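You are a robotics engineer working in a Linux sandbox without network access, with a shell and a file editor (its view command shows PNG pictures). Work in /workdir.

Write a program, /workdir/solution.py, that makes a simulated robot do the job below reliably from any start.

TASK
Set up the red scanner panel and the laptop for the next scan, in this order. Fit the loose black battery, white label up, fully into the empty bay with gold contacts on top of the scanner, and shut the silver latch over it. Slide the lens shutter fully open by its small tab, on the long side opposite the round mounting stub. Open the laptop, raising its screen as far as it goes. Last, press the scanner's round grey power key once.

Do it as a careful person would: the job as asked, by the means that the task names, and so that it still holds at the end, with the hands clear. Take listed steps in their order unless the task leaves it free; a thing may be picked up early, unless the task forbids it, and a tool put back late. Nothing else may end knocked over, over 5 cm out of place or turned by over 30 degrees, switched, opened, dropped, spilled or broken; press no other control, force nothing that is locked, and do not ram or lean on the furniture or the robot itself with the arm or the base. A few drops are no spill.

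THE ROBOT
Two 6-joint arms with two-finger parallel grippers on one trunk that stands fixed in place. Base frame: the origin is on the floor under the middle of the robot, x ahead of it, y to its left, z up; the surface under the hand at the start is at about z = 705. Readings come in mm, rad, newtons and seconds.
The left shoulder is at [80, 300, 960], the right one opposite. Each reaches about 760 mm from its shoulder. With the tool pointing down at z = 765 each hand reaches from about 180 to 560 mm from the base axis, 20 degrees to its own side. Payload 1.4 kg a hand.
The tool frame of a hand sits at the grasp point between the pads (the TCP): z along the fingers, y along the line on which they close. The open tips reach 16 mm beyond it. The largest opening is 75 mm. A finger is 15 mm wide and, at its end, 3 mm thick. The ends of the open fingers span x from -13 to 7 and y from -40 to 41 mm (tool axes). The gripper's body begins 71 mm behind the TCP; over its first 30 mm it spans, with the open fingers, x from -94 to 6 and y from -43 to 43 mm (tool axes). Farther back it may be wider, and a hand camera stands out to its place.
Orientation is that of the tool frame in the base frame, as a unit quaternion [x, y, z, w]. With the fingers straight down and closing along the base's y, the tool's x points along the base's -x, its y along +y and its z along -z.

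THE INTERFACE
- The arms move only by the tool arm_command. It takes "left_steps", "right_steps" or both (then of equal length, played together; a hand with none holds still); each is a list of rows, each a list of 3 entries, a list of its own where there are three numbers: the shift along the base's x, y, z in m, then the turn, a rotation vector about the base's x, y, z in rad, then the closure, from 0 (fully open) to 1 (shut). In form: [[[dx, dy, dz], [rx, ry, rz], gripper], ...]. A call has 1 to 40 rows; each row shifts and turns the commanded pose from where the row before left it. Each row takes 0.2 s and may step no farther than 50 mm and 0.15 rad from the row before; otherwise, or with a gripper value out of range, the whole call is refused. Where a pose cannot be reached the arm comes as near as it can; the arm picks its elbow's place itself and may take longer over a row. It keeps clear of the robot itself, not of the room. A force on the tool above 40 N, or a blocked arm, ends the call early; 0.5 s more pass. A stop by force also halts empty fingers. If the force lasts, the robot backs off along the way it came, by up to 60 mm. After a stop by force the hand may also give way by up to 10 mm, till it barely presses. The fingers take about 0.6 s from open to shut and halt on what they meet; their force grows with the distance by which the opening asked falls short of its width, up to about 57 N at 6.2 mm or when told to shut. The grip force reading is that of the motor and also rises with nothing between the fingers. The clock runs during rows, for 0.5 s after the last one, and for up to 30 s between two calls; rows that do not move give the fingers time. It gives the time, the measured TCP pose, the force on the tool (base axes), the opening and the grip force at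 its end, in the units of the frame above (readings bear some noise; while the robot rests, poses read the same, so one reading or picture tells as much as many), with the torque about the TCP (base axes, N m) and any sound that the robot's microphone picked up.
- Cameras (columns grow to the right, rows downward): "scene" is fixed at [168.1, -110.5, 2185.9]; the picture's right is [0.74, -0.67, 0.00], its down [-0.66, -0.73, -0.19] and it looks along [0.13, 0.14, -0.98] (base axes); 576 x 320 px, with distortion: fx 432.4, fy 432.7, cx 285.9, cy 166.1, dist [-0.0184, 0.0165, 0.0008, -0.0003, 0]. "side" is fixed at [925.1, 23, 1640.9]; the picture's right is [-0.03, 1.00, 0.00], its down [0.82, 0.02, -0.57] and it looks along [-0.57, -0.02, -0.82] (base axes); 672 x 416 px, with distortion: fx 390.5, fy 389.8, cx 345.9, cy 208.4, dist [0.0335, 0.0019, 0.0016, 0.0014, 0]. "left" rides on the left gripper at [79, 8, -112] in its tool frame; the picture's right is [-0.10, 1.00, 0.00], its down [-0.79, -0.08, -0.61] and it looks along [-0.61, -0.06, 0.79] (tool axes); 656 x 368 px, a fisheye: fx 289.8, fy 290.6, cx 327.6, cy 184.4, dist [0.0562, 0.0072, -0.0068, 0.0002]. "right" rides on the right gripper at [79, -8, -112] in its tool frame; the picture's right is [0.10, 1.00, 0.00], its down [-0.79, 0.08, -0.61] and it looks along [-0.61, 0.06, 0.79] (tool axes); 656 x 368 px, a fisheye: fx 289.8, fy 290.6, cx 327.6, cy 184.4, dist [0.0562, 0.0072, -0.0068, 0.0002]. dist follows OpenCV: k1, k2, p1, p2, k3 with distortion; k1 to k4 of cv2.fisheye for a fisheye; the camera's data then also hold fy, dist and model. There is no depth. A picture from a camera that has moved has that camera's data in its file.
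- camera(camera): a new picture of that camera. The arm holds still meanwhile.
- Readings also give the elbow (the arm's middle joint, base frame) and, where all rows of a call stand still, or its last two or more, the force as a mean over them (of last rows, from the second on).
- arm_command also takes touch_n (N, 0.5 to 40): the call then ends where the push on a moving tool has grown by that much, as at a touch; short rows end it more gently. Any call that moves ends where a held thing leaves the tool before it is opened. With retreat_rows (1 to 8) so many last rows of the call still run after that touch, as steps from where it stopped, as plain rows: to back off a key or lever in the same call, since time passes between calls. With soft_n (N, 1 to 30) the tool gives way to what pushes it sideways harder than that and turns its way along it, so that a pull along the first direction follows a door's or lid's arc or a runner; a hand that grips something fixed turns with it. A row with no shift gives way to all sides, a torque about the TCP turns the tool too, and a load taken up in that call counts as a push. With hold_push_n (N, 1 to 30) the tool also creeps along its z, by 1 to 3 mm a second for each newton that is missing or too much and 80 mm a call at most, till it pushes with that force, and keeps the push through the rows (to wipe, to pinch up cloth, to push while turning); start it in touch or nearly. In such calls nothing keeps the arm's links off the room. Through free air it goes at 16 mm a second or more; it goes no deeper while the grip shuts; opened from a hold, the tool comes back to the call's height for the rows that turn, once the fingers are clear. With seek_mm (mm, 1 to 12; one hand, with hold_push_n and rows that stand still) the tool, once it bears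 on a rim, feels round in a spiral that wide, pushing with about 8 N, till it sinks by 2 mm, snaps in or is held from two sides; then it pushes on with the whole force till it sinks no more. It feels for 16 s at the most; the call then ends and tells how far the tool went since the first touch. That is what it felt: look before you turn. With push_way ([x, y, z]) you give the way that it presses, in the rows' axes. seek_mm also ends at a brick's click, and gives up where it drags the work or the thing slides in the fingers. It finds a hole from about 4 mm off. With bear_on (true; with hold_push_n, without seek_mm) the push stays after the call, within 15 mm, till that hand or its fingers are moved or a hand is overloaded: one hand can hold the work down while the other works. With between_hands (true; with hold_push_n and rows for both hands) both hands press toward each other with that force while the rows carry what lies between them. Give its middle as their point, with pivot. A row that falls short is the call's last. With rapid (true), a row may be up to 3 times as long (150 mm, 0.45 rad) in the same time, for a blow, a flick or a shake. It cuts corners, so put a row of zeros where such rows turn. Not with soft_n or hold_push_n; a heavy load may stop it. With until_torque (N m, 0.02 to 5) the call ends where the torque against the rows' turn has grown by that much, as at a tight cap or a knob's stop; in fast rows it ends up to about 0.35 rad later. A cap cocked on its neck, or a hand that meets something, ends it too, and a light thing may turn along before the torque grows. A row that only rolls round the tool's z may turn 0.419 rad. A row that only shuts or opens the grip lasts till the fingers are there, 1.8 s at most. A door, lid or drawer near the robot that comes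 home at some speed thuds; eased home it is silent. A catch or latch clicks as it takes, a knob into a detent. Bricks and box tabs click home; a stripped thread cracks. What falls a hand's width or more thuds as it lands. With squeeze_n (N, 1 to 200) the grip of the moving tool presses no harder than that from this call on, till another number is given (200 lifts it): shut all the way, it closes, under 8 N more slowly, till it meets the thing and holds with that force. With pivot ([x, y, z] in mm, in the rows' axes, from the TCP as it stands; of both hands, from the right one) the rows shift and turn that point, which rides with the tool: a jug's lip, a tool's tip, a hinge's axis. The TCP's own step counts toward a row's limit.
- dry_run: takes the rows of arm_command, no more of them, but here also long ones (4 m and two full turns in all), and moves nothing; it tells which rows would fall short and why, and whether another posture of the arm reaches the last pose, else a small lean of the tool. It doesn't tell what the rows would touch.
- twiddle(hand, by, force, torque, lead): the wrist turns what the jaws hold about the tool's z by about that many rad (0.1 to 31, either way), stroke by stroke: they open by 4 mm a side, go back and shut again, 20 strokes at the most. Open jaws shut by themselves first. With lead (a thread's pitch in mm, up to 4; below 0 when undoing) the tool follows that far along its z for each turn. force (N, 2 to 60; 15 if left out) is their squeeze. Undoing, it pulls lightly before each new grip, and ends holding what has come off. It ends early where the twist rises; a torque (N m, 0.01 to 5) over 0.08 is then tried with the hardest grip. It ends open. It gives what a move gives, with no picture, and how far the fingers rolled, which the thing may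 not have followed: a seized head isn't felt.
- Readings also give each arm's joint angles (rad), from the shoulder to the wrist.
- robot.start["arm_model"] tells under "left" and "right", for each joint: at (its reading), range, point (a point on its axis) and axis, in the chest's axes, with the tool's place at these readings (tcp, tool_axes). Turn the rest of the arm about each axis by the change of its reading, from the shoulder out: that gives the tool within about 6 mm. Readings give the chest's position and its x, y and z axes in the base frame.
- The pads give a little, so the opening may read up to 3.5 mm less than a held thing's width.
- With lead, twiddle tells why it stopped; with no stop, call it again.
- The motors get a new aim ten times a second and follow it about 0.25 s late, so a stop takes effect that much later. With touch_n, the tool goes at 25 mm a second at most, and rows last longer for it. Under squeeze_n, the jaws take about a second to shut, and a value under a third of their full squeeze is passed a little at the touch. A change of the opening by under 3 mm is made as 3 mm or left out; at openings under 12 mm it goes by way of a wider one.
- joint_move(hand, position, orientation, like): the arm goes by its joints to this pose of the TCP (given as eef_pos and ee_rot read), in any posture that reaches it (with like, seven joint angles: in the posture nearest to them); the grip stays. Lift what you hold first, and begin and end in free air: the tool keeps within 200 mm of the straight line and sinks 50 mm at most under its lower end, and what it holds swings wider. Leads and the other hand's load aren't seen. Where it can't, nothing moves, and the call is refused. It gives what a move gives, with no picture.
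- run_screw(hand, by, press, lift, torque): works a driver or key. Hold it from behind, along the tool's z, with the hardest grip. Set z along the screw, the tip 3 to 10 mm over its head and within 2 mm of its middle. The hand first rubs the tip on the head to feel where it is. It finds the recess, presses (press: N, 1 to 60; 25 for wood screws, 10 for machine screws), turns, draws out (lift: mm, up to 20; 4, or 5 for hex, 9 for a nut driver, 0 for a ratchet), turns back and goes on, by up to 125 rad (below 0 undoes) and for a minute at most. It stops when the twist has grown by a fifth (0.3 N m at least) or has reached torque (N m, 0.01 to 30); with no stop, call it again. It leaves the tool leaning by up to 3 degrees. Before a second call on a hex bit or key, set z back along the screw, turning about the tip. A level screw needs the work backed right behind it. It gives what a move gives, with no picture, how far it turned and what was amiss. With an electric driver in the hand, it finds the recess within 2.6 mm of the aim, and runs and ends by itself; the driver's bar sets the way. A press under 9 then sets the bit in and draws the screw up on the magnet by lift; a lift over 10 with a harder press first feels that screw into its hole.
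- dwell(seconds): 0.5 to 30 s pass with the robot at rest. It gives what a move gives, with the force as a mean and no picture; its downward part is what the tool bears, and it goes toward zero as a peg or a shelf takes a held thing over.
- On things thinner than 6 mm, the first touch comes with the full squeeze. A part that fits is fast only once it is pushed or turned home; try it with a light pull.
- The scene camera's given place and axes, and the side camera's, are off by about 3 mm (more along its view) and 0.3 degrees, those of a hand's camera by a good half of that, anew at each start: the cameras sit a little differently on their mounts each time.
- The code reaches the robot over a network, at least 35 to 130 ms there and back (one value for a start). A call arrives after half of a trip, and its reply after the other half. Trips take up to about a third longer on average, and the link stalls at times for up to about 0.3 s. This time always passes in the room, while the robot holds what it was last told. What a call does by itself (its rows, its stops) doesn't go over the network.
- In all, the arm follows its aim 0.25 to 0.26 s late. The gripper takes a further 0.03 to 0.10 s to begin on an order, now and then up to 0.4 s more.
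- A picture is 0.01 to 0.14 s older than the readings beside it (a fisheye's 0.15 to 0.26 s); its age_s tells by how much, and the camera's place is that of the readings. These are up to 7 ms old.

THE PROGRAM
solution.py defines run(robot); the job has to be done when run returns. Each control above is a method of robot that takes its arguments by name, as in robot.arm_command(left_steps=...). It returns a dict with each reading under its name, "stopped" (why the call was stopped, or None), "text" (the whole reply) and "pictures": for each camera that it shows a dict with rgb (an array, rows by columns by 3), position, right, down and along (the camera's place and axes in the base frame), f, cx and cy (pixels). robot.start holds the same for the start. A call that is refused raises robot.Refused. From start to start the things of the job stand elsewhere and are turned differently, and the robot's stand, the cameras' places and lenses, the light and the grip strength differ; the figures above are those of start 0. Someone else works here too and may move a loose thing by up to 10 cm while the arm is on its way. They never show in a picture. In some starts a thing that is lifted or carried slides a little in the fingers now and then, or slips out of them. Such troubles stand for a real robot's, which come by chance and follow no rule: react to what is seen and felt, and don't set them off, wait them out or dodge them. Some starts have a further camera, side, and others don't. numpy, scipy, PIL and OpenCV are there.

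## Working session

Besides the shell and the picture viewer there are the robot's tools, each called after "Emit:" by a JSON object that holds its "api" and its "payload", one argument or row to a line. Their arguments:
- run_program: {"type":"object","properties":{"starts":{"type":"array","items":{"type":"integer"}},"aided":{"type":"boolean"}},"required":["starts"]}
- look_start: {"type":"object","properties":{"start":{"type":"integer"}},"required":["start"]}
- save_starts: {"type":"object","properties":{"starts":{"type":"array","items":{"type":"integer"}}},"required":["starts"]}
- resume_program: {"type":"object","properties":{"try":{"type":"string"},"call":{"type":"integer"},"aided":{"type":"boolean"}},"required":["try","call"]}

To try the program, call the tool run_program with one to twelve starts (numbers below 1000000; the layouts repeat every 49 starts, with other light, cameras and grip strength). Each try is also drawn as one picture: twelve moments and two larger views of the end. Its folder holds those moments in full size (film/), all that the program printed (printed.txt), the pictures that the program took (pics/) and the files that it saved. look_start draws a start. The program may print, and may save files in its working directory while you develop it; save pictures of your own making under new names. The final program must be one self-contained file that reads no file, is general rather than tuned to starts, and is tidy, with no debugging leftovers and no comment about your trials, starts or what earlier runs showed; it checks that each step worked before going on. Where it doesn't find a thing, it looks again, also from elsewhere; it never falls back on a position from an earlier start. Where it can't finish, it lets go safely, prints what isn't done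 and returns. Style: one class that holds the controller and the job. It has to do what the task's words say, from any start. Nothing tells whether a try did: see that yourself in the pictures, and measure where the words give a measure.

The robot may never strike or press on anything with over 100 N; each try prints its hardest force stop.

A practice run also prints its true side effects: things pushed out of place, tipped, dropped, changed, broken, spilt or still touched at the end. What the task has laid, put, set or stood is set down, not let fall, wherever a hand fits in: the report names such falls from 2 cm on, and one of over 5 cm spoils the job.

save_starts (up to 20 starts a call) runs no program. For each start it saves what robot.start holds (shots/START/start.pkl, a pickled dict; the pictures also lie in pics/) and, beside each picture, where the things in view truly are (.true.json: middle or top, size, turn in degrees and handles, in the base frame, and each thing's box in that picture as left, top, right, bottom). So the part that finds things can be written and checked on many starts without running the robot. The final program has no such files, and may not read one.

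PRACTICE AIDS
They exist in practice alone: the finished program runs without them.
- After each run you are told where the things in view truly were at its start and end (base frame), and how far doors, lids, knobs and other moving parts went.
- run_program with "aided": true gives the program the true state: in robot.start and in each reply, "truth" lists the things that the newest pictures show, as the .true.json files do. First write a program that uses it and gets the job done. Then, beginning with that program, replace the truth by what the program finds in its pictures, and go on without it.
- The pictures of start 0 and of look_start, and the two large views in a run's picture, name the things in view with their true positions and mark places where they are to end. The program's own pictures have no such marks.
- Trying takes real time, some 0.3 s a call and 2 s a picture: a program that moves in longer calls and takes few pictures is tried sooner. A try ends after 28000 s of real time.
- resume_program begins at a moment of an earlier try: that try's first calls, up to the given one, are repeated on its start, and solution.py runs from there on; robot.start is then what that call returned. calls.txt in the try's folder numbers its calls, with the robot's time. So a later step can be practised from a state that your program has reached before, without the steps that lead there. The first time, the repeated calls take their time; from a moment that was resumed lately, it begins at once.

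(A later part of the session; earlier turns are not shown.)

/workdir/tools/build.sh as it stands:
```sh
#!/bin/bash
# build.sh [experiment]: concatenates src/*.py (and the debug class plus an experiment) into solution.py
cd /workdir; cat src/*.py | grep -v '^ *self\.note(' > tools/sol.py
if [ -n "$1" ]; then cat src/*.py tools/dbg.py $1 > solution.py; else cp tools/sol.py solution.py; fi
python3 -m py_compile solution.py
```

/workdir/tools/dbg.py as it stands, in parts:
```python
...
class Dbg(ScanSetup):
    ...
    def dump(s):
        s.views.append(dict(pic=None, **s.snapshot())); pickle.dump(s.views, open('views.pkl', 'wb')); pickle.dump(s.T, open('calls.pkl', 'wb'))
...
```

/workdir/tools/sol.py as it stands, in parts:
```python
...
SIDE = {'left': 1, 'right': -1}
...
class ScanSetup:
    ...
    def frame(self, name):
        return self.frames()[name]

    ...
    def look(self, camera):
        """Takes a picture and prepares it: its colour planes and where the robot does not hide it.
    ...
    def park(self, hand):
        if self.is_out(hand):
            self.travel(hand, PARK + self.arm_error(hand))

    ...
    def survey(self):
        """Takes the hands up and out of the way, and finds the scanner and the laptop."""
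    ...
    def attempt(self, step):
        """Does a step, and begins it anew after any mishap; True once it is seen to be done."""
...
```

```bash
cd /workdir && cat src/70_controls.py src/75_laptop.py src/80_drag.py
```

```text
    # --------------------------------------------------------- latch, shutter and key

    def plan_slide(self, points, ways, touch, moved, aside=0):
        """The hand and its poses, in the scanner's frame, that come down beside a part and push it along the points.

        Each point gives the tips' lowest height. The first pose hovers, the second stands short of the first point.
        """
        scanner = self.frame('scanner')
        turns = turn('z', -heading(scanner)) @ leaning((0, 8, 16, 30, 45, 60))
        poses = shift(z=tip_lead(turns, [-UP])) @ touching(points, ways, turns)
        start = at(aside * EAST - 12 * ways[0]) @ poses[:, :1]
        paths = np.concatenate([shift(z=45) @ start, start, poses], 1)
        moved = {name: scanner @ frames[[0, 0, *range(len(points))]] for name, frames in moved.items()}
        cost = 12 * angle_between(turns[:, :3, 2], -UP) + 0.25 * tip_lead(turns, ways).max(1)
        hand, index = self.best_path(scanner @ paths, cost, 0, touch=touch, moved=moved)
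        return hand and (hand, paths[index], ways)

    def slide(self, hand, path, ways):
        """Comes down beside a part of the scanner, pushes it along the path, and draws back."""
        self.travel(hand, self.frame('scanner') @ path[0], 0)
        for height in (22, 0):
            self.check_scanner(hand)
            self.settle(hand, self.frame('scanner') @ shift(z=height) @ path[1], 2, 3)
        scanner = self.frame('scanner')
        self.heard = ''
        self.push(hand, scanner @ path[2:], ways @ scanner[:3, :3].T, 6, beyond=7, level=True)
        self.relax(hand)
        self.doubt('scanner', NUDGED)
        back = at(scanner[:3, :3] @ [8, 0, 4]) @ self.tool(hand)
        self.move(hand, back, shift(z=45) @ back, pace=12)

    def plan_latch(self):
        bars = LATCH_PIVOT @ turn('z', np.linspace(min(self.value('latch'), 80 * DEG), LATCH_SHUT + 2 * DEG, 6))
        return self.plan_slide(carry(bars, [42, -3, 106]), bars[:, :3, 1], ('bar', 'fin'), {'latch': bars})

    def shut_latch(self):
        """Swings the latch over the battery; it is shut if it was heard to take or is seen there."""
        for _ in range(3):
            self.bring_within_reach('scanner', self.plan_latch)
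            self.slide(*self.confirmed(self.plan_latch))
            taken = 'click' in self.heard
            self.assume('latch', LATCH_SHUT, 0.05)
            sweep = carry(LATCH_PIVOT, [[0, 0, 103], [50, 0, 103], [0, 50, 103]])
            angle = self.measure(next(self.scanner_views(sweep)), 'latch', np.arange(0, 93, 2) * DEG)
            self.note('latch %.0f' % (angle / DEG), None)
            if angle > LATCH_SHUT - (20 if taken else 3) * DEG:
                self.assume('latch', LATCH_SHUT, 0.02)
                return True
        return False

    def plan_shutter(self):
        tabs = shift(y=np.linspace(min(self.value('shutter'), 28), SHUTTER_TRAVEL + 2, 3))
        plans = (self.plan_slide(carry(tabs, [x, 7, z]), tabs[:, :3, 1], ('tab',), {'shutter': tabs}, aside)
                 for x, z, aside in ((135, 36, 3.5), (136, 43, 2.5), (138, 45, 0)))
        return next(filter(None, plans), None)

    def see_shutter(self):
        view = next(self.scanner_views([[141, 10, 53], [141, 46, 53]], EAST + UP))
        self.measure(view, 'shutter', np.arange(0, 37, 0.5))
        self.note('shutter %.1f' % self.value('shutter'), None)

    def open_shutter(self):
        """Pushes the tab against its stop and sees that it is there."""
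        for least in SHUTTER_TRAVEL - np.array([0.6, 1.1, 2.1]):
            self.bring_within_reach('scanner', *[self.plan_key] * (not self.key_touched),
                                    lambda: self.value('shutter') > least or self.plan_shutter())
            if self.value('shutter') <= least:
                self.slide(*self.confirmed(self.plan_shutter))
                self.assume('shutter', SHUTTER_TRAVEL - 3, 3)
                self.see_shutter()
            if self.value('shutter') > least:
                return True
        return False

    def plan_key(self, leans=(0, 8, 16)):
        """The hand and its pose, in the scanner's frame, with the shut tips on the power key.

        The hand stands about upright: when it leans, its soft wrist lets the key bounce.
        """
        scanner = self.frame('scanner')
        turns = turn('z', -heading(scanner)) @ leaning(leans)
        poses = touching(POWER_KEY, -UP[None], turns)
        paths = scanner @ shift(z=np.array([45, 0])) @ poses
        hand, index = self.best_path(paths, 30 * angle_between(turns[:, :3, 2], -UP), 0,
                                     touch=('strip', 'scanner'), margin=2)
        return hand and (hand, poses[index, 0])

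    def plan_far_key(self):
        return self.plan_key() or self.plan_key((22, 28)) or self.plan_key((40, 50))

    def display_lit(self):
        """Whether the scanner's display, which is black while it is off, shines blue; a second view confirms a no."""
        for _, view in zip(range(2), self.scanner_views(DISPLAY[::7])):
            pixels = project(view, carry(inverse(self.camera_frame(view)) @ self.frame('scanner'), DISPLAY))
            blue = -sample(view['planes'][GOLD], pixels)[sample(view['free'], pixels) > 0.9]
            self.note('display %d %s' % (len(blue), np.round(np.percentile(np.r_[blue, 0], (25, 50, 75)), 2)), None)
            if (blue > 0.045).sum() > 0.6 * max(len(blue), 30):
                return True
        return False

    def press_power_key(self):
        """Presses the key; a further try is made only while the display is seen to stay dark."""
        for _ in range(3):
            if self.key_touched and self.display_lit():
                return True
            self.bring_within_reach('scanner', self.plan_key, self.plan_far_key)
            self.press(*self.confirmed(self.plan_far_key))
        return self.display_lit()

    def press(self, hand, pose):
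        """Presses the key to its bottom in one go and lets go of it smartly, so that it switches only once.

        The softer the arm is, the faster its aim has to move for the force to rise briskly.
        """
        self.travel(hand, self.frame('scanner') @ shift(z=45) @ pose, 0)
        self.heard, self.key_touched = '', True
        for height in (22, 10):
            self.check_scanner(hand)
            self.settle(hand, self.frame('scanner') @ shift(z=height) @ pose, 1.5, 3)
        down = self.frame('scanner') @ shift(z=-2) @ pose
        self.note('key %.0f' % (angle_between(pose[:3, 2], -UP) / DEG), False, hand, down)
        aims, pressure = self.aims(hand, [down]), self.give(hand, -8 * UP)
        pace = np.clip(4.2 * softness(hand, self.joints(hand), UP) - 4.5, 6, 17)
        for stroke in (aims + [aims[-1] + pressure], [aims[-1] + 1.5 * pressure]):
            if 'click' in self.heard or not self.play(hand, stroke, pace):
                break
        self.note('key', False, hand, down)
        aim = forward(hand, self.aim[hand])
        inward = unit((arm_frames(hand, self.aim[hand])[0] - aim)[:3, 3] * [1, 1, 0])
        self.play(hand, [backward(hand, at(115 * UP + 20 * inward) @ aim)], 140, still=3, rapid=True)
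        self.note('key', False, hand, down)
        self.doubt('scanner', NUDGED)

    # ------------------------------------------------------------------------- laptop

    def see_laptop(self):
        """Measures the laptop from where a hand camera sees the whole screen; tries other views if it does not."""
        eye, known = None, (self.state.copy(), self.spread.copy(), dict(self.anchor))
        for angle in (self.value('lid'), self.value('lid'), 25 * DEG, 75 * DEG):
            self.assume('lid', angle, 3 * DEG)
            lid = self.frame('lid')
            way = -lid[:3, 2] - self.frame('laptop')[:3, 1]
            way[2] = max(way[2], 0)
            view = self.inspect(carry(lid, EDGES['screen']['point'][::4] - 2 * UP), way, (380, 460, 540), shun=eye)
            eye = self.camera_frame(view)[:3, 3]
            if self.see_fixed('laptop') and self.scan(view, 'lid', np.arange(12, 136, 6) * DEG, 3 * DEG, 'screen'):
                return
            self.state, self.spread, self.anchor = known[0].copy(), known[1].copy(), dict(known[2])
        raise RuntimeError('the laptop is not to be seen')

    def lid_strokes(self, angles):
        """Ways to push the lid through the angles: poses in the laptop's frame, and scores by hand, way and angle."""
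        laptop, lids = self.frame('laptop'), HINGE @ turn('x', -angles)
        turns = turn('z', -heading(laptop)) @ leaning((50, 65, 75, 85, 95), 30)
        turns = turns[turns[:, 1, 2] > 0.35]
        spots = np.column_stack(grid(np.linspace(-186, 186, 7), (-242, -210, -170, -135, -110, -88), [-3.5]))
        poses = np.concatenate([touching(carry(lids, spot), lids[:, :3, 2], turns) for spot in spots])
        slant = angle_between(poses[..., :3, 2], lids[:, :3, 2])
        force = lid_moment(angles) / np.repeat(-spots[:, 1], len(turns))[:, None]
        scores = np.full((len(SIDE),) + force.shape, -np.inf)
        for side, hand in enumerate(SIDE):
            rows = np.arange(len(poses))
            for k, way in enumerate(lid_ways(angles) @ laptop[:3, :3].T):
                rows = rows[(slant[rows, k] < 78 * DEG) & (force[rows, k] < 12)]
                paths = laptop @ at(np.outer((0, -25) if k == 0 else [0], lids[k, :3, 2])) @ poses[rows, k, None]
                scores[side, rows, k] = self.rate(hand, paths, 0, ('lid',), {'lid': laptop @ lids[k]}, 2,
                                                  force[rows, k, None, None] * way) - 6 * slant[rows, k] - force[rows, k]
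                rows = rows[np.isfinite(scores[side, rows, k])]
        return poses, np.minimum.accumulate(scores, -1)

    def lid_within_reach(self):
        """Whether both the next and the last stretch of the lid's way can be pushed."""
        now, end = self.value('lid'), LID_STOP + 3 * DEG
        return all(np.isfinite(self.lid_strokes(np.linspace(*stretch, 2))[1][..., -1].max())
                   for stretch in ((end, max(now, 115 * DEG)), (now, min(now + 15 * DEG, end))))

    def reach_lid(self):
        """Brings the lid within reach by sliding the laptop, or the scanner if that has been slid into the way."""
        if 'scanner' in self.home and not self.lid_within_reach():
            with self.supposing('scanner', self.home['scanner']):
                in_the_way = self.lid_within_reach()
            if in_the_way:
                self.bring_within_reach('scanner', self.plan_key, self.lid_within_reach)
        self.bring_within_reach('laptop', self.lid_within_reach)

    def raise_lid(self):
        """Pushes the lid from inside as far as one stroke can; True if that stroke was aimed beyond the stop."""
        now, end = self.value('lid'), LID_STOP + 3 * DEG
        angles = np.linspace(now, end, int(abs(end - now) / (5 * DEG)) + 2)
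        poses, scores = self.lid_strokes(angles)
        scores += 40 * angles + 10 * (angles == end) + [[[3 * self.is_out(hand)]] for hand in SIDE]
        scores[..., 0] = -np.inf
        if not np.isfinite(scores.max()):
            raise RuntimeError('the lid is out of reach')
        side, index, last = np.unravel_index(scores.argmax(), scores.shape)
        hand, path, angles = list(SIDE)[side], poses[index, :last + 1], angles[:last + 1]
        self.note('stroke %s %s %s' % (hand, np.round(angles[[0, -1]] / DEG), self.rel(HINGE @ turn('x', -angles[0]), path[0] @ TIP)), None)
        hover = at(-25 * turn('x', -now)[:3, 2]) @ path[0]
        self.calibrate(hand)
        self.travel(hand, self.frame('laptop') @ hover, 0)
        laptop, first = self.frame('laptop'), (inverse(HINGE) @ path[0] @ TIP)[1:3, 3]
        self.settle(hand, laptop @ hover, 4, 2)
        load = lid_moment(now) / norm(first)
        self.push(hand, laptop @ path, lid_ways(angles) @ laptop[:3, :3].T, load + 5, 1.2 * load)
        tip = self.tool(hand) @ TIP
        self.relax(hand)
        self.doubt('laptop', [6, 6, 0, 0, 0, 0.03])
        self.see_fixed('laptop')
        tip = (inverse(self.frame('laptop') @ HINGE) @ tip)[1:3, 3]
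        self.assume('lid', now + np.arctan2(*tip) - np.arctan2(*first), 3 * DEG)
        self.note('lid by tip %.1f' % (self.value('lid') / DEG), None)
        self.move(hand, at(-30 * self.frame('lid')[:3, 2]) @ self.tool(hand))
        return angles[-1] == end

    def open_laptop(self):
        """Raises the lid, stroke by stroke, till it is seen at its stop, or near it after strokes aimed beyond it."""
        pushed_home = 0
        for _ in range(9):
            self.see_laptop()
            self.note('lid %.1f laptop %s' % (self.value('lid') / DEG, self.rel(np.eye(4), self.frame('laptop') @ shift(-30.3, -137.65))), None)
            if self.value('lid') > LID_STOP - min(1 + 2 * pushed_home, 7) * DEG:
                self.put_back('laptop')
                return True
            self.reach_lid()
            pushed_home = pushed_home + 1 if self.raise_lid() else 0
        return False

    # ------------------------------------------------- sliding the scanner or the laptop

    def pinches(self, name):
        """Where a hand can take hold of a thing, in its frame: (point, directions, tool poses, opening, parts).

        The shutter's tab is moved only in ways that keep it against its stop, unless its turn has come.
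        """
        if name == 'laptop':
            swivel, flip = grid(np.arange(-45, 46, 15) * DEG, (0, np.pi))
            turns = turn('z', swivel) @ turn('x', -np.pi / 2) @ turn('z', flip)
            edges = HINGE @ turn('x', -self.value('lid')) @ shift(np.array([-180, -120, 0, 120, 180]), -254, 2.5)
            return [(edge[:3, 3], range(-135, -44, 15), edge @ turns, 50, ('lid',))
                    for edge in edges if self.value('lid') < 45 * DEG]
        pitch, flip = grid(np.arange(20, 61, 10) * DEG, (0, np.pi))
        turns = turn('y', pitch) @ turn('z', flip) @ DOWN
        stub, tab = np.array([-105, 0, 36]), np.array([126, 11 + self.value('shutter'), 40])
        is_next, is_open = self.value('latch') > LATCH_SHUT / 2, self.value('shutter') > SHUTTER_TRAVEL / 2
        ways = range(30, 151, 15) if is_open else range(-60, 21 if is_next else -19, 10)
        return [(stub, range(132, 229, 12), at(stub) @ turn('z', np.pi) @ turns, OPEN, ('stub',)),
                (tab, ways, touching(tab, -EAST[None], turns)[:, 0], 32, ('tab', 'scanner', 'rail'))]

    def walls(self, name):
        """Where the shut tips can push a thing, well away from its corners; as in pinches.

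        A low lid is in the way of the hand. The shutter's plate, which would slide, covers its side but for one end.
        """
        any_way = (-14, 0, 14)
        if name == 'laptop' and self.value('lid') < 60 * DEG:
            return []
        if name == 'laptop':
            spots = [((x, -284, 20), 90, any_way) for x in range(-120, 121, 60)] + [((-204, -245, 20), 0, any_way)]
            spots += [((172 * end, -284, 20), 90, np.add(any_way, 14 * end)) for end in (-1, 1)]
            spots += [((204, y, 20), 180, any_way) for y in (-235, -140, -45)]
        else:
            spots = [((123, -136 if self.value('shutter') > SHUTTER_TRAVEL / 2 else 134, 42), 180, any_way)]
            spots += [((-68, y, 40), 0, any_way) for y in (-120, -65, 65, 120)] + [((-121, 0, 38), 0, range(-21, 22, 7))]
            spots += [((x, 160 * end, 40), -90 * end, any_way) for x in (-20, 25, 75) for end in (-1, 1)]
        turns, holds = leaning((20, 35, 50, 65), 30), []
        for point, inward, slants in spots:
            way = turn('z', inward * DEG)[None, :3, 0]
            poses = touching(np.array(point), way, turns[turns[:, :3, 2] @ way[0] > 0.25])[:, 0]
            holds.append((np.array(point), np.add(inward, slants), poses, 0, ('scanner', 'strip', 'stub', 'rail', 'base')))
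        return holds

    def strokes(self, name, holds, worst):
        """The free strokes that leave a thing less far out of place than worst, the best first."""
        here, strokes = self.frame(name), []
        home = self.home.get(name, here)
        for hold in holds:
            for direction in np.array(hold[1]) * DEG:
                path, force = slid(name, hold[0], direction, 26)
                gaps, away = self.room_around(name, here @ path), displacement(name, home, here @ path)
                free = (np.minimum.accumulate(gaps) > min(gaps[0], 15) - 2) & (away < worst) & (np.abs(heading(path)) < 49 * DEG)
                prices = away + 0.5 * self.useless.count(tuple(hold[0]))
                if name == 'scanner':
                    astray = at(hold[0]) @ turn('z', np.outer((-1, 1), np.arange(27) * 0.5 * DEG)) @ at(-hold[0])
                    prices += overhang(home, here @ path @ astray).max(0) / 15
                strokes += [(prices[k], path[:k + 1], direction, force, hold) for k in range(2, len(path)) if free[k]]
        return [stroke[1:] for stroke in sorted(strokes, key=lambda stroke: stroke[0])]

    def plan_drag(self, name, holds, plans=(), worst=np.inf, spare=3):
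        """The best stroke that a hand can make, such that the plans can be made from spare steps before its end."""
        here, frames, hopeless = self.frame(name), self.frames(), set()
        vain = np.empty((0, 1, 4, 4))
        for path, direction, force, (point, _, poses, opening, touch) in self.strokes(name, holds, worst):
            ends = here @ path[[max(-1 - spare, -len(path)), -1]]
            if (*point, direction) in hopeless or (displacement(name, vain, ends) < 0.1).any():
                continue
            way, marks = turn('z', direction)[:3, 0], path[[0, 0, 0, len(path) // 2, -1]]
            hover = poses @ shift(z=-45) if opening else at(40 * UP - 20 * way) @ poses
            paths = here @ marks @ np.stack([hover, poses if opening else at(-20 * way) @ poses] + [poses] * 3, 1)
            moved = {rider: here @ marks @ inverse(here) @ frames[rider] for rider in self.riders(name)}
            load = force * (way + 0.4 * UP * (opening > 0 and here[0, :3] @ way < 0))
            hand, index = self.best_path(paths, 0, opening, touch=touch, moved=moved, margin=2,
                                         loads=(here @ marks)[:, :3, :3] @ load)
            if hand is None:
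                hopeless.add((*point, direction))
                continue
            for end in ends:
                with self.supposing(name, end):
                    possible = all(plan() for plan in reversed(plans))
                if not possible:
                    vain = np.vstack([vain, [[end]]])
                    break
            else:
                return hand, point, hover[index], poses[index], opening, path, load
        return None

    def drag(self, name, hand, point, hover, pose, opening, path, load):
        """Takes hold of a thing, or sets the shut tips against it, slides it along the path, and finds it again."""
        self.note('drag %s %s hold %s load %s to %s' % (name, hand, self.rel(np.eye(4), pose), np.round(load, 1), self.rel(FOOTING[name][0], path[-1] @ FOOTING[name][0])), None)
        self.calibrate(hand)
        self.travel(hand, self.frame(name) @ hover, opening)
        if name == 'scanner':
            self.check_scanner(hand)
        else:
            self.correct(self.look(hand), 'screen', share=0.8, least=30)
        here, way = self.frame(name), unit(load)
        self.home.setdefault(name, here)
        self.settle(hand, here @ hover, 3, 1)
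        self.settle(hand, here @ at(-15 * way * (not opening)) @ pose, 2, 3)
        if opening:
            self.grip(hand, 0)
        if not opening or self.width(hand) > 3:
            tools = here @ path @ (inverse(here) @ self.tool(hand) if opening else pose)
            self.push(hand, tools, (here @ path)[:, :3, :3] @ way, 30, 0.8 * norm(load), level=not opening)
            self.relax(hand)
            self.place(name, here @ path[norm((tools - self.tool(hand))[:, :3, 3]).argmin()], [12, 12, 1, 0, 0, 0.1])
        if opening:
            self.grip(hand, opening)
        back = self.tool(hand) @ inverse(pose) @ hover
        self.move(hand, back if opening else at(-20 * self.frame(name)[:3, :3] @ way) @ self.tool(hand), back)
        if name == 'scanner':
            self.find_scanner_again(hand)
            if point[0] > 100:
                self.see_shutter()
        else:
            self.doubt('lid', 4 * DEG)
            self.see_laptop()
        if displacement(name, here, self.frame(name)) < 0.15:
            self.useless.append(tuple(point))
        self.note('dragged %s; from home %s' % (self.rel(here @ FOOTING[name][0], self.frame(name) @ FOOTING[name][0]), self.rel(self.home[name] @ FOOTING[name][0], self.frame(name) @ FOOTING[name][0])), None)

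    def find_scanner_again(self, hand):
        """Finds the scanner after a slide, by the fixed cameras and then from near by."""
        self.see_fixed('scanner')
        self.doubt('scanner', NUDGED)
        self.calibrated.discard(hand)
        self.calibrate(hand)

    def bring_within_reach(self, name, *plans):
        """Slides a thing, as little as is needed, till all the plans can be made, or at least the last ones.

        If it can be helped, the scanner is not slid into the way to a lid that is still to be raised.
        """
        for _ in range(3):
            if all(plan() for plan in plans):
                return
            wishes, stroke = plans, None
            if name == 'scanner' and self.value('lid') < 90 * DEG and self.lid_within_reach():
                wishes = (self.lid_within_reach, *plans)
            while not stroke and not all(plan() for plan in wishes):
                choices = [(self.pinches(name), wishes, np.inf, spare) for spare in (3, 2, 1)]
                choices += [(self.walls(name), wishes, self.away(name) + 1.5)]
                stroke = next(filter(None, (self.plan_drag(name, *choice) for choice in choices)), None)
                wishes = wishes[1:]
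            if not stroke:
                break
            self.drag(name, *stroke)
        if not plans[-1]():
            raise RuntimeError(f'the {name} is out of reach')

    def away(self, name):
        return displacement(name, self.home[name], self.frame(name)) if name in self.home else 0.0

    def put_back(self, name):
        """Slides a thing that has been moved back to where it stood; True once it is near there."""
        for _ in range(8):
            away = self.away(name)
            stroke = away > 0.66 and self.plan_drag(name, self.walls(name) + self.pinches(name), worst=away - 0.12)
            if not stroke:
                break
            self.drag(name, *stroke)
            if 'open the shutter' in self.done and self.value('shutter') < SHUTTER_TRAVEL - 2.1:
                self.open_shutter()
        return away < 0.95
```

Emit:
{"api": "run_program", "payload": {
  "starts": [475]
}}

```text
start 475: the program ran to its end; ended at 436 s after 306 calls; force stops 0; side effects: none; picture: runs/068_start475/film.png
truly, at the start (base frame, mm): red scanner panel middle [608.0, -133.0, 755.0], turned -135.0 degrees; battery latch middle [654.0, -162.0, 811.0], turned to 90.0 degrees (shut 0.0, open 90.0); lens shutter middle [510.0, -213.0, 742.0], slid to 0.0 (shut 0.0, open 34.0); laptop lid middle [410.0, 287.0, 815.0], turned to 30.0 degrees (shut 0.0, open 110.0); scanner power key middle [550.0, -19.0, 775.0], slid to -0.0 (shut 0.0, open 2.0); laptop space key middle [354.0, 248.0, 738.0], slid to -0.0 (shut 0.0, open 2.0); laptop middle [382.0, 264.0, 725.0], turned 3.0 degrees; laptop enter key middle [490.0, 292.0, 738.0], slid to -0.0 (shut 0.0, open 2.0); battery pack middle [350.0, -150.0, 720.0], turned 0.0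 degrees; laptop power key middle [584.0, 384.0, 738.0], slid to -0.0 (shut 0.0, open 2.0); keyboard enter key middle [481.0, 575.0, 807.0], slid to -0.0 (shut 0.0, open 2.0); keyboard middle [407.0, 588.0, 798.0], turned 0.0 degrees; scanner scan key middle [578.0, -47.0, 775.0], slid to -0.0 (shut 0.0, open 2.0); computer mouse middle [651.0, 563.0, 802.0], turned 8.0 degrees; monitor middle [461.0, 769.0, 1022.0], turned -10.0 degrees
truly, at the end (base frame, mm): red scanner panel middle [635.0, -123.0, 755.0], turned -145.0 degrees; battery latch middle [721.0, -167.0, 811.0], turned to 0.0 degrees (shut 0.0, open 90.0); lens shutter middle [545.0, -213.0, 742.0], slid to 34.0 (shut 0.0, open 34.0); laptop lid middle [401.0, 492.0, 848.0], turned to 130.0 degrees (shut 0.0, open 110.0); scanner power key middle [597.0, -1.0, 775.0], slid to -0.0 (shut 0.0, open 2.0); monitor middle [461.0, 769.0, 1022.0], turned -10.0 degrees; laptop escape key middle [234.0, 338.0, 738.0], slid to -0.0 (shut 0.0, open 2.0); laptop space key middle [354.0, 248.0, 738.0], slid to -0.0 (shut 0.0, open 2.0); video cord middle [292.0, 816.0, 790.0]; laptop middle [381.0, 264.0, 725.0], turned 3.0 degrees
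truly, parts that move: battery latch turns from 0 (shut) to 90 (open) degrees: 90 at the start, -0 to 90 on the way, 0 at the end; lens shutter slides from 0 (shut) to 34 (open) mm: 0 at the start, 0 to 34 on the way, 34 at the end; laptop lid turns from 0 (shut) to 110 (open) degrees: 30 at the start, 30 to 130 on the way, 130 at the end; scanner power key slides from 0 (shut) to 2 (open) mm: -0 at the start, -0 to 1.5 on the way, -0 at the end; laptop space key slides from 0 (shut) to 2 (open) mm: -0 at the start, -0 to -0 on the way, -0 at the end; laptop enter key slides from 0 (shut) to 2 (open) mm: -0 at the start, -0 to -0 on the way, -0 at the end; laptop power key slides from 0 (shut) to 2 (open) mm: -0 at the start, -0 to -0 on the way, -0 at the end; keyboard enter key slides from 0 (shut) to 2 (open) mm: -0 at the start, -0 to -0 on the way, -0 at the end
Mishap: the battery slipped out of the fingers
All is done.
```

View /workdir/runs/068_start475/film.png

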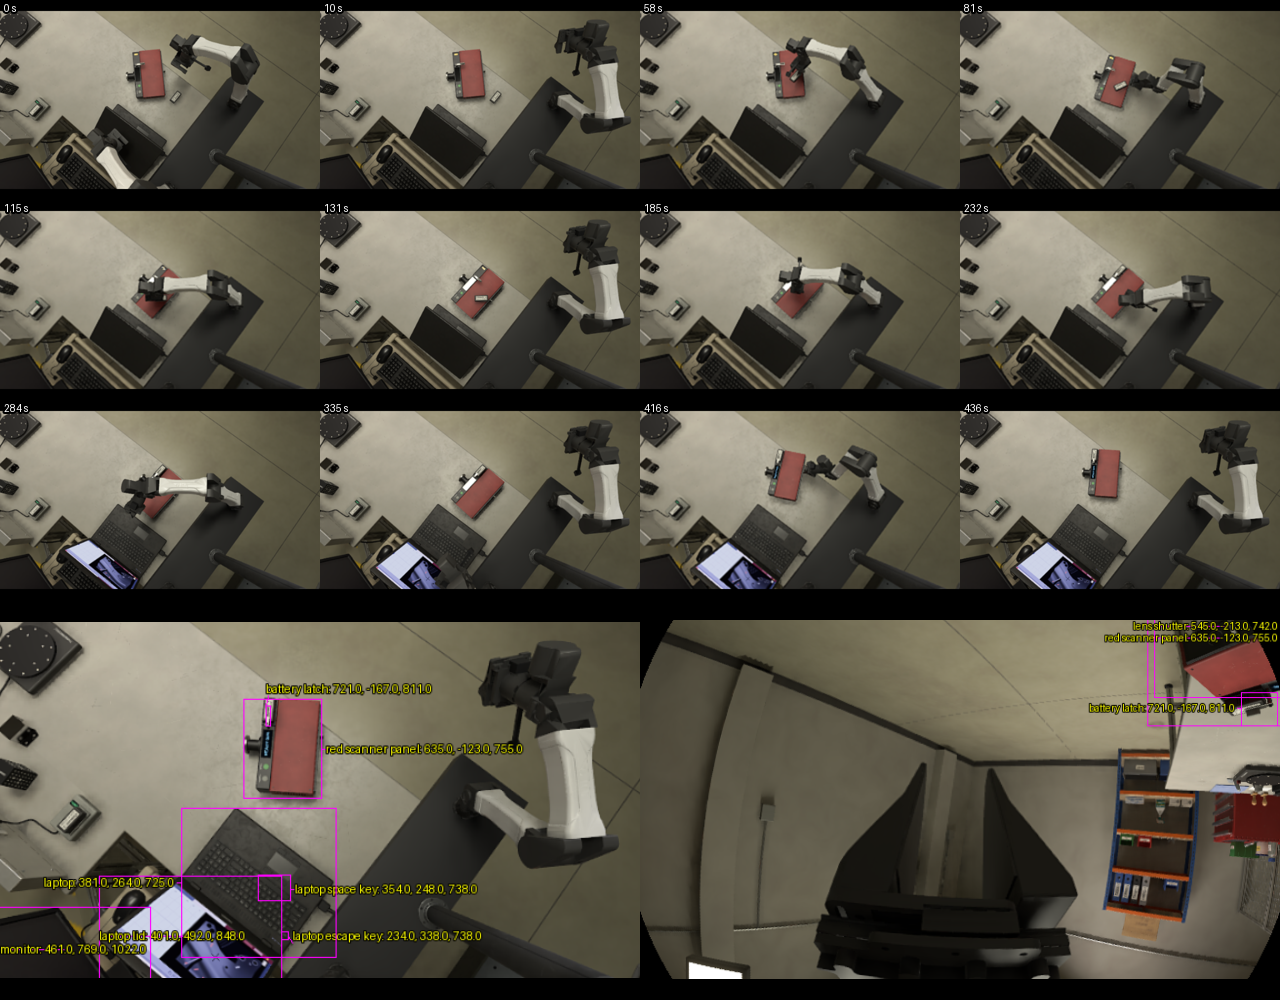

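```bash
cd /workdir && ls runs/068_start475 && head -5 runs/068_start475/calls.txt | cut -c1-300 && grep -n -i -E 'click|snap|thud|pop|slip' runs/068_start475/calls.txt | cut -c1-260
```

```text
calls.txt
film
film.png
pics
printed.txt
solution.py
1 0.1 s camera
2 1.6 s arm_command
3 4.4 s arm_command
4 4.5 s camera
5 6.1 s arm_command
```

```bash
cd /workdir && cat exp/e29.py && cat tools/dbg.py && cat exp/all.py
```

```text
def run(robot): guarded(robot, job)
def job(j):
    j.survey(); real = j.find_battery
    def once():
        real(); j.face = 'back' if int(j.frame('scanner')[0, 3] / 40) % 3 == 0 else 'flank'; j.find_battery = real; print('FAKE', j.face)
        follow, orient = j.follow_battery, j.orient
        def fake(view):
            face = j.face; j.face = 'label'; j.orient = lambda v: None; follow(view); j.face = face; del j.orient; del j.follow_battery
        j.follow_battery = fake
    j.find_battery = once
    print('RESULT', j.attempt(j.fit_battery))
    for h in SIDE: j.park(h)
    j.look('scene')


import pickle, time
np.set_printoptions(suppress=True)
class Dbg(ScanSetup):
    def __init__(s, robot):
        s.views = []; s.T = []; s.t0 = time.time()
        if 'scene' not in robot.start['pictures']: robot.start['pictures']['scene'] = None
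        s.truth = {}
        class Tap:
            def __getattr__(_, k): return getattr(robot, k)
            def camera(_, **kw):
                r = robot.camera(**kw)
                s.truth.update({t['name']: t for t in r.get('truth') or []}); return r
        super().__init__(Tap())
    def look(s, camera):
        v = super().look(camera)
        s.views.append(dict(pic={k: x for k, x in v.items() if k not in ('planes', 'free')}, **s.snapshot()))
        return v
    def snapshot(s):
        d = {k: x for k, x in s.__dict__.items() if k not in ('robot', 'views', 'T', 't0')}
        d['readings'] = {k: x for k, x in s.readings.items() if k not in ('pictures', 'truth', 'arm_model')}
        return pickle.loads(pickle.dumps(d))
    def correct(s, view, *names, **kw):
        m = s.match(view, *names); ok = super().correct(view, *names, **kw)
        print('  see', len(s.views) - 1, view['name'], names, '%.2f' % m[0], m[1], ok)
        return ok
    def play(s, hand, *a, **kw):
        ok = super().play(hand, *a, **kw)
        s.T.append((hand, s.readings['t'], s.aim[hand].copy(), s.read[hand].copy(), s.readings[hand + '_ft_force'], s.readings[hand + '_ft_torque'], s.width(hand)))
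        extra = [l for l in s.readings['text'].split('\n') if (l.split(':')[0] not in s.readings or 'reach' in l) and l.strip()]
        if extra or not ok: print('  !!', hand, s.readings['t'], s.readings['stopped'], ' | '.join(extra)[:300])
        return ok
    def take_readings(s, r):
        if r.get('heard'): print('  HEARD', r['t'], r['heard'])
        super().take_readings(r)
    def show(s, hand, pose=None, tag=''):
        r = s.readings; o = '%s %s t%.0f' % (tag, hand[0], r['t'])
        if pose is not None: o += ' err %s %s' % (np.round((s.tool(hand) - pose)[:3, 3], 1), np.round(rotation_between(pose, s.tool(hand)) / DEG, 1))
        print(o, 'F', r[hand + '_ft_force'], 'w', r[hand + '_width'], r[hand + '_finger_force'])
    def rel(s, a, b):
        D = inverse(a) @ b
        return np.round(np.r_[D[:3, 3], Rotation.from_matrix(D[:3, :3]).as_rotvec() / DEG], 1)
    def dump(s):
        s.views.append(dict(pic=None, **s.snapshot())); pickle.dump(s.views, open('views.pkl', 'wb')); pickle.dump(s.T, open('calls.pkl', 'wb'))
    def note(s, tag, see=True, hand=None, pose=None):
        if see is None: return print(tag, 't%.0f' % s.readings['t'])
        if hand: return s.show(hand, pose, tag)
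        if see: s.see_held(s.holder); s.show(s.holder)
        print(tag, 'in bay', s.rel(s.frame('scanner') @ BAY, s.frame('battery')))
    def pick(s, hand, index):
        grasp = GRASPS[index]; print('pick', s.face, hand, 'pitch %.0f' % (np.arcsin(-grasp[2, 0]) / DEG), grasp[:3, 3].round(0), 'battery at', s.rel(np.eye(4), s.frame('battery'))); return super().pick(hand, index)
    def set_down(s, hand, pose):
        print('set down at', s.rel(s.frame('scanner'), pose)); return super().set_down(hand, pose)
    def scan(s, view, name, *a):
        ok = super().scan(view, name, *a); m = s.match(view, *a[2:]); T = s.truth
        print('  scan', name, ok, '%.2f %d' % m[:2], 'value %.1f' % (s.value(name) / (1 if name == 'shutter' else DEG)))
        if name == 'lid': print('       laptop', s.rel(np.eye(4), s.frame('laptop') @ shift(-30.3, -137.65))[[0, 1, 5]], *(('TRUE', T['laptop lid']['now'], T['laptop']['centre'][:2], T['laptop']['yaw'], T['laptop']['tilt']) if 'laptop lid' in T else ()))
        return ok
    def detect(s, view, name, *a, **kw):
        ok = super().detect(view, name, *a, **kw)
        if (name in ('scanner', 'laptop') and not ok) or (name in ROLLS and ok) or (name == 'flank'): print('  detect', view['name'], name, ok)
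        return ok
def guarded(robot, job):
    j = Dbg(robot)
    try: job(j)
    except Exception:
        import traceback, sys; traceback.print_exc(file=sys.stdout)
    j.dump(); print('\n' * 2500)
def resumed(robot, run, t, job):
    """goes on from the state kept with the last picture at robot time t"""
    V = pickle.load(open(f'/workdir/runs/{run}/views.pkl', 'rb'))
    d = [d for d in V if abs(d['readings']['t'] - t) < 0.06][0]
    robot.start['pictures'] = {'scene': None}
    j = Dbg(robot); truth = j.truth
    j.__dict__.update({k: x for k, x in d.items() if k != 'pic'}); j.truth = truth
    try: job(j)
    except Exception:
        import traceback, sys; traceback.print_exc(file=sys.stdout)
    j.dump(); print('\n' * 2500)
def run(robot): guarded(robot, job)
def job(j):
    j.do_job()
    for c in j.fixed_cameras: j.look(c)
```

```bash
cd /workdir && cat > exp/e29.py <<'EOF'
class Fake(Dbg):
    stage = 0
    def find_battery(s):
        super().find_battery()
        if s.stage == 0:
            s.stage = 1; s.face = 'back' if int(s.frame('scanner')[0, 3] / 40) % 3 == 0 else 'flank'; print('FAKE', s.face)
    def orient(s, view):
        if s.stage != 2: super().orient(view)
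    def follow_battery(s, view):
        if s.stage != 1: return super().follow_battery(view)
        s.stage = 2; face = s.face; s.face = 'label'; super().follow_battery(view); s.face = face; s.stage = 3
def run(robot):
    j = Fake(robot)
    try:
        j.survey()
        print('RESULT', j.attempt(j.fit_battery))
        for h in SIDE: j.park(h)
        j.look('scene')
    except Exception:
        import traceback, sys; traceback.print_exc(file=sys.stdout)
    j.dump(); print('\n' * 2500)
EOF
tools/build.sh exp/e29.py
```

```text
(no output)
```

Emit:
{"api": "run_program", "payload": {
  "starts": [1,5],
  "aided": true
}}

```text
start 1: the program ran to its end; ended at 215 s after 118 calls; force stops 0; side effects: none; picture: runs/069_start1/film.png
truly, at the start (base frame, mm): red scanner panel middle [310.0, -102.0, 755.0], turned 108.0 degrees; battery latch middle [264.0, -130.0, 811.0], turned to 90.0 degrees (shut 0.0, open 90.0); lens shutter middle [283.0, 21.0, 742.0], slid to 0.0 (shut 0.0, open 34.0); laptop lid middle [737.0, 140.0, 815.0], turned to 30.0 degrees (shut 0.0, open 110.0); scanner power key middle [438.0, -101.0, 775.0], slid to -0.0 (shut 0.0, open 2.0); scanner scan key middle [401.0, -114.0, 775.0], slid to -0.0 (shut 0.0, open 2.0); battery pack middle [300.0, 200.0, 720.0], turned -90.0 degrees; laptop space key middle [698.0, 196.0, 738.0], slid to -0.0 (shut 0.0, open 2.0); laptop middle [714.0, 168.0, 725.0], turned -87.0 degrees; laptop cord middle [616.0, 431.0, 540.0]; laptop enter key middle [742.0, 60.0, 738.0], slid to -0.0 (shut 0.0, open 2.0)
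truly, at the end (base frame, mm): red scanner panel middle [310.0, -102.0, 755.0], turned 108.0 degrees; battery latch middle [264.0, -130.0, 811.0], turned to 90.0 degrees (shut 0.0, open 90.0); lens shutter middle [283.0, 21.0, 742.0], slid to 0.0 (shut 0.0, open 34.0); laptop lid middle [737.0, 140.0, 815.0], turned to 30.0 degrees (shut 0.0, open 110.0); scanner power key middle [438.0, -101.0, 775.0], slid to -0.0 (shut 0.0, open 2.0); battery pack middle [224.0, -177.0, 789.0], turned 108.0 degrees
truly, parts that move: battery latch turns from 0 (shut) to 90 (open) degrees: 90 at the start, 90 to 90 on the way, 90 at the end; lens shutter slides from 0 (shut) to 34 (open) mm: 0 at the start, 0 to 0 on the way, 0 at the end; laptop lid turns from 0 (shut) to 110 (open) degrees: 30 at the start, 30 to 30 on the way, 30 at the end; scanner power key slides from 0 (shut) to 2 (open) mm: -0 at the start, -0 to -0 on the way, -0 at the end; scanner scan key slides from 0 (shut) to 2 (open) mm: -0 at the start, -0 to -0 on the way, -0 at the end; laptop space key slides from 0 (shut) to 2 (open) mm: -0 at the start, -0 to -0 on the way, -0 at the end; laptop enter key slides from 0 (shut) to 2 (open) mm: -0 at the start, -0 to -0 on the way, -0 at the end; laptop power key slides from 0 (shut) to 2 (open) mm: -0 at the start, -0 to -0 on the way, -0 at the end

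start 5: the program ran to its end; ended at 242 s after 119 calls; force stops 0; side effects: none; picture: runs/069_start5/film.png
truly, at the start (base frame, mm): red scanner panel middle [298.0, -113.0, 755.0], turned 1.0 degrees; battery latch middle [284.0, -61.0, 811.0], turned to 90.0 degrees (shut 0.0, open 90.0); lens shutter middle [423.0, -123.0, 742.0], slid to 0.0 (shut 0.0, open 34.0); laptop lid middle [687.0, 140.0, 815.0], turned to 30.0 degrees (shut 0.0, open 110.0); scanner power key middle [261.0, -236.0, 775.0], slid to -0.0 (shut 0.0, open 2.0); scanner scan key middle [260.0, -196.0, 775.0], slid to -0.0 (shut 0.0, open 2.0); battery pack middle [250.0, 200.0, 720.0], turned -90.0 degrees; laptop space key middle [648.0, 196.0, 738.0], slid to -0.0 (shut 0.0, open 2.0); laptop middle [664.0, 168.0, 725.0], turned -87.0 degrees; laptop escape key middle [738.0, 316.0, 738.0], slid to -0.0 (shut 0.0, open 2.0); laptop enter key middle [692.0, 60.0, 738.0], slid to -0.0 (shut 0.0, open 2.0); laptop cord middle [566.0, 431.0, 540.0]
truly, at the end (base frame, mm): red scanner panel middle [297.0, -113.0, 755.0], turned 1.0 degrees; battery latch middle [284.0, -61.0, 811.0], turned to 90.0 degrees (shut 0.0, open 90.0); lens shutter middle [423.0, -123.0, 742.0], slid to 0.0 (shut 0.0, open 34.0); laptop lid middle [687.0, 140.0, 815.0], turned to 30.0 degrees (shut 0.0, open 110.0); scanner power key middle [261.0, -236.0, 775.0], slid to -0.0 (shut 0.0, open 2.0); scanner scan key middle [260.0, -196.0, 775.0], slid to -0.0 (shut 0.0, open 2.0)
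truly, parts that move: battery latch turns from 0 (shut) to 90 (open) degrees: 90 at the start, 90 to 90 on the way, 90 at the end; lens shutter slides from 0 (shut) to 34 (open) mm: 0 at the start, 0 to 0 on the way, 0 at the end; laptop lid turns from 0 (shut) to 110 (open) degrees: 30 at the start, 30 to 30 on the way, 30 at the end; scanner power key slides from 0 (shut) to 2 (open) mm: -0 at the start, -0 to -0 on the way, -0 at the end; scanner scan key slides from 0 (shut) to 2 (open) mm: -0 at the start, -0 to -0 on the way, -0 at the end; laptop space key slides from 0 (shut) to 2 (open) mm: -0 at the start, -0 to -0 on the way, -0 at the end; laptop escape key slides from 0 (shut) to 2 (open) mm: -0 at the start, -0 to -0 on the way, -0 at the end; laptop enter key slides from 0 (shut) to 2 (open) mm: -0 at the start, -0 to -0 on the way, -0 at the end
```

```bash
cd /workdir; for s in 1 5; do echo == $s; grep -v '^$' runs/069_start$s/printed.txt | grep -v '^  see' | cut -c1-170 | head -50; done
```

```text
== 1
FAKE flank
pick flank left pitch -20 [ 0.  0. 29.] battery at [300.4 198.3 705.    0.    0.  -89.9]
set down at [  8.1 -95.  112.9  85.   35.   35. ]
pick end left pitch -30 [ 0. 10. 28.] battery at [419.4 -52.9 816.1  53.9 -88.5 -87.7]
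set down at [  24.8  -99.3   71.5    0.    -0.  -134.9]
  detect left flank True
pick flank left pitch -20 [ 0.  0. 29.] battery at [397.8 -45.9 776.1   0.   -0.  152.4]
set down at [  59.7 -110.4  113.1  -84.9   35.2  -35.2]
pick end left pitch -20 [ 0.  0. 29.] battery at [378.4 -16.2 814.9 -89.5  19.  -22.1]
set down at [  25.2 -101.4   71.    -0.    -0.    45. ]
pick label left pitch 0 [ 0.  0. 28.] battery at [399.5 -42.9 775.6  -0.    0.  -26. ]
hover in bay [-4.3 -3.2 15.4 -5.   8.9 -0.5]
down in bay [-4.1 -2.1 10.7 -4.6  9.3 -0.7]
  HEARD 202.4 snap
in in bay [-0.5  2.6  2.9  0.5  0.4  0.2]
end in bay [-0.1  1.7  1.9  0.   0.3  0.1]
left in bay [-0.2  1.4  1.9 -0.2  0.2  0. ]
RESULT True
== 5
FAKE flank
pick flank left pitch -30 [ 0.  0. 28.] battery at [242.6 200.  705.   -0.    0.  -96.2]
set down at [ 71.2 -35.3 112.5  69.5 -69.  -69. ]
pick end right pitch -20 [ 0.  0. 29.] battery at [ 367.9 -142.5  817.3   89.3    0.8    2.2]
set down at [ 33.7 -98.8  71.    0.    0.    0.7]
  detect right flank True
pick flank right pitch -30 [ 0.  0. 28.] battery at [ 341.5 -219.9  776.1   -0.     0.  -178.7]
set down at [  70.1  -14.9  113.1   -0.   127.3 -127.3]
pick end left pitch -30 [ 0.  0. 28.] battery at [ 392.2 -147.8  818.4  -68.3  -70.9   67.6]
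set down at [ 69.8 105.7  70.7   0.    0.  135.1]
pick label left pitch 0 [ 0.  0. 28.] battery at [375.4 -12.3 775.6  -0.    0.  -43.2]
hover in bay [ 3.9 -3.8 17.8 -4.8 -8.9  0.5]
down in bay [ 4.  -4.6 10.7 -5.1 -9.   0.1]
  HEARD 230.8 snap
in in bay [-0.   1.5  1.2  0.2  0.  -0. ]
end in bay [ 0.1 -0.6  0.7 -0.1 -0.4 -0. ]
left in bay [ 0.  -0.5  1.  -0.  -0.3  0.1]
RESULT True
```

```bash
cd /workdir && cp -r src src_bak_1700 && tools/build.sh && awk 'length > 120 {print FILENAME": "FNR": "length": "$0}' solution.py; wc -l solution.py; python3 -m pyflakes solution.py 2>&1 | head; python3 - <<'EOF'
import re,ast
s=open('/workdir/solution.py').read()
t=ast.parse(s)
names=set()
for n in ast.walk(t):
    if isinstance(n,ast.FunctionDef): names.add(n.name)
for n in t.body:
    if isinstance(n,ast.Assign):
        for x in ast.walk(n.targets[0]):
            if isinstance(x,ast.Name): names.add(x.id)
for n in sorted(names):
    if len(re.findall(r'\b'+n+r'\b',s))<2: print('unused',n)
for n in ast.walk(t):
    if isinstance(n,ast.FunctionDef) and not ast.get_docstring(n): print('nodoc',n.name, n.end_lineno-n.lineno)
EOF
```

```text
solution.py: 975: 124:             risk = (angle_between(places[..., :3, 2], UP) / 0.15) ** 2 + np.maximum(places[..., 2, 3] - TABLE - 120, 0) / 50
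solution.py: 1207: 123:             if not any(self.detect(self.inspect(point, distances=(400, 450)), name, point[:2], 400) for point in LOOKOUTS):
solution.py: 1409: 124:         self.place('battery', self.tool(hand) @ inverse(grasp) @ shift(0, *held[1:3, 3]), [1, 2, 2, 0.03, 0.01, 0.01], hand)
solution.py: 1476: 123:         """Dips a corner of the battery into the bay, keeps it lightly against the walls, levels it and presses it home."""
solution.py: 1525: 122:         """Sets the held battery down on its way; if it then stands on its end, it is next taken from the label's side."""
solution.py: 1717: 121:                                                   force[rows, k, None, None] * way) - 6 * slant[rows, k] - force[rows, k]
solution.py: 1810: 121:             spots += [((-68, y, 40), 0, any_way) for y in (-120, -65, 65, 120)] + [((-121, 0, 38), 0, range(-21, 22, 7))]
solution.py: 1816: 123:             holds.append((np.array(point), np.add(inward, slants), poses, 0, ('scanner', 'strip', 'stub', 'rail', 'base')))
solution.py: 1827: 129:                 free = (np.minimum.accumulate(gaps) > min(gaps[0], 15) - 2) & (away < worst) & (np.abs(heading(path)) < 49 * DEG)
1985 solution.py
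python3.13: No module named pyflakes
unused __init__
nodoc inverse 1
nodoc heading 1
nodoc wrap 1
nodoc norm 1
nodoc unit 1
nodoc box_distance 2
nodoc forward 1
nodoc link_centres 1
nodoc angle_between 1
nodoc scanner_edges 21
nodoc laptop_marks 7
nodoc run 1
nodoc __init__ 20
nodoc read_joints 1
nodoc arm_error 2
nodoc tool 1
nodoc width 1
nodoc value 1
nodoc frame 1
nodoc camera_frame 3
nodoc edge_pixels 7
nodoc is_out 1
nodoc move 1
nodoc park 2
nodoc find_battery 8
nodoc fit_battery 21
nodoc plan_latch 2
nodoc plan_shutter 4
nodoc see_shutter 2
nodoc plan_far_key 1
nodoc away 1
nodoc do_job 16
```

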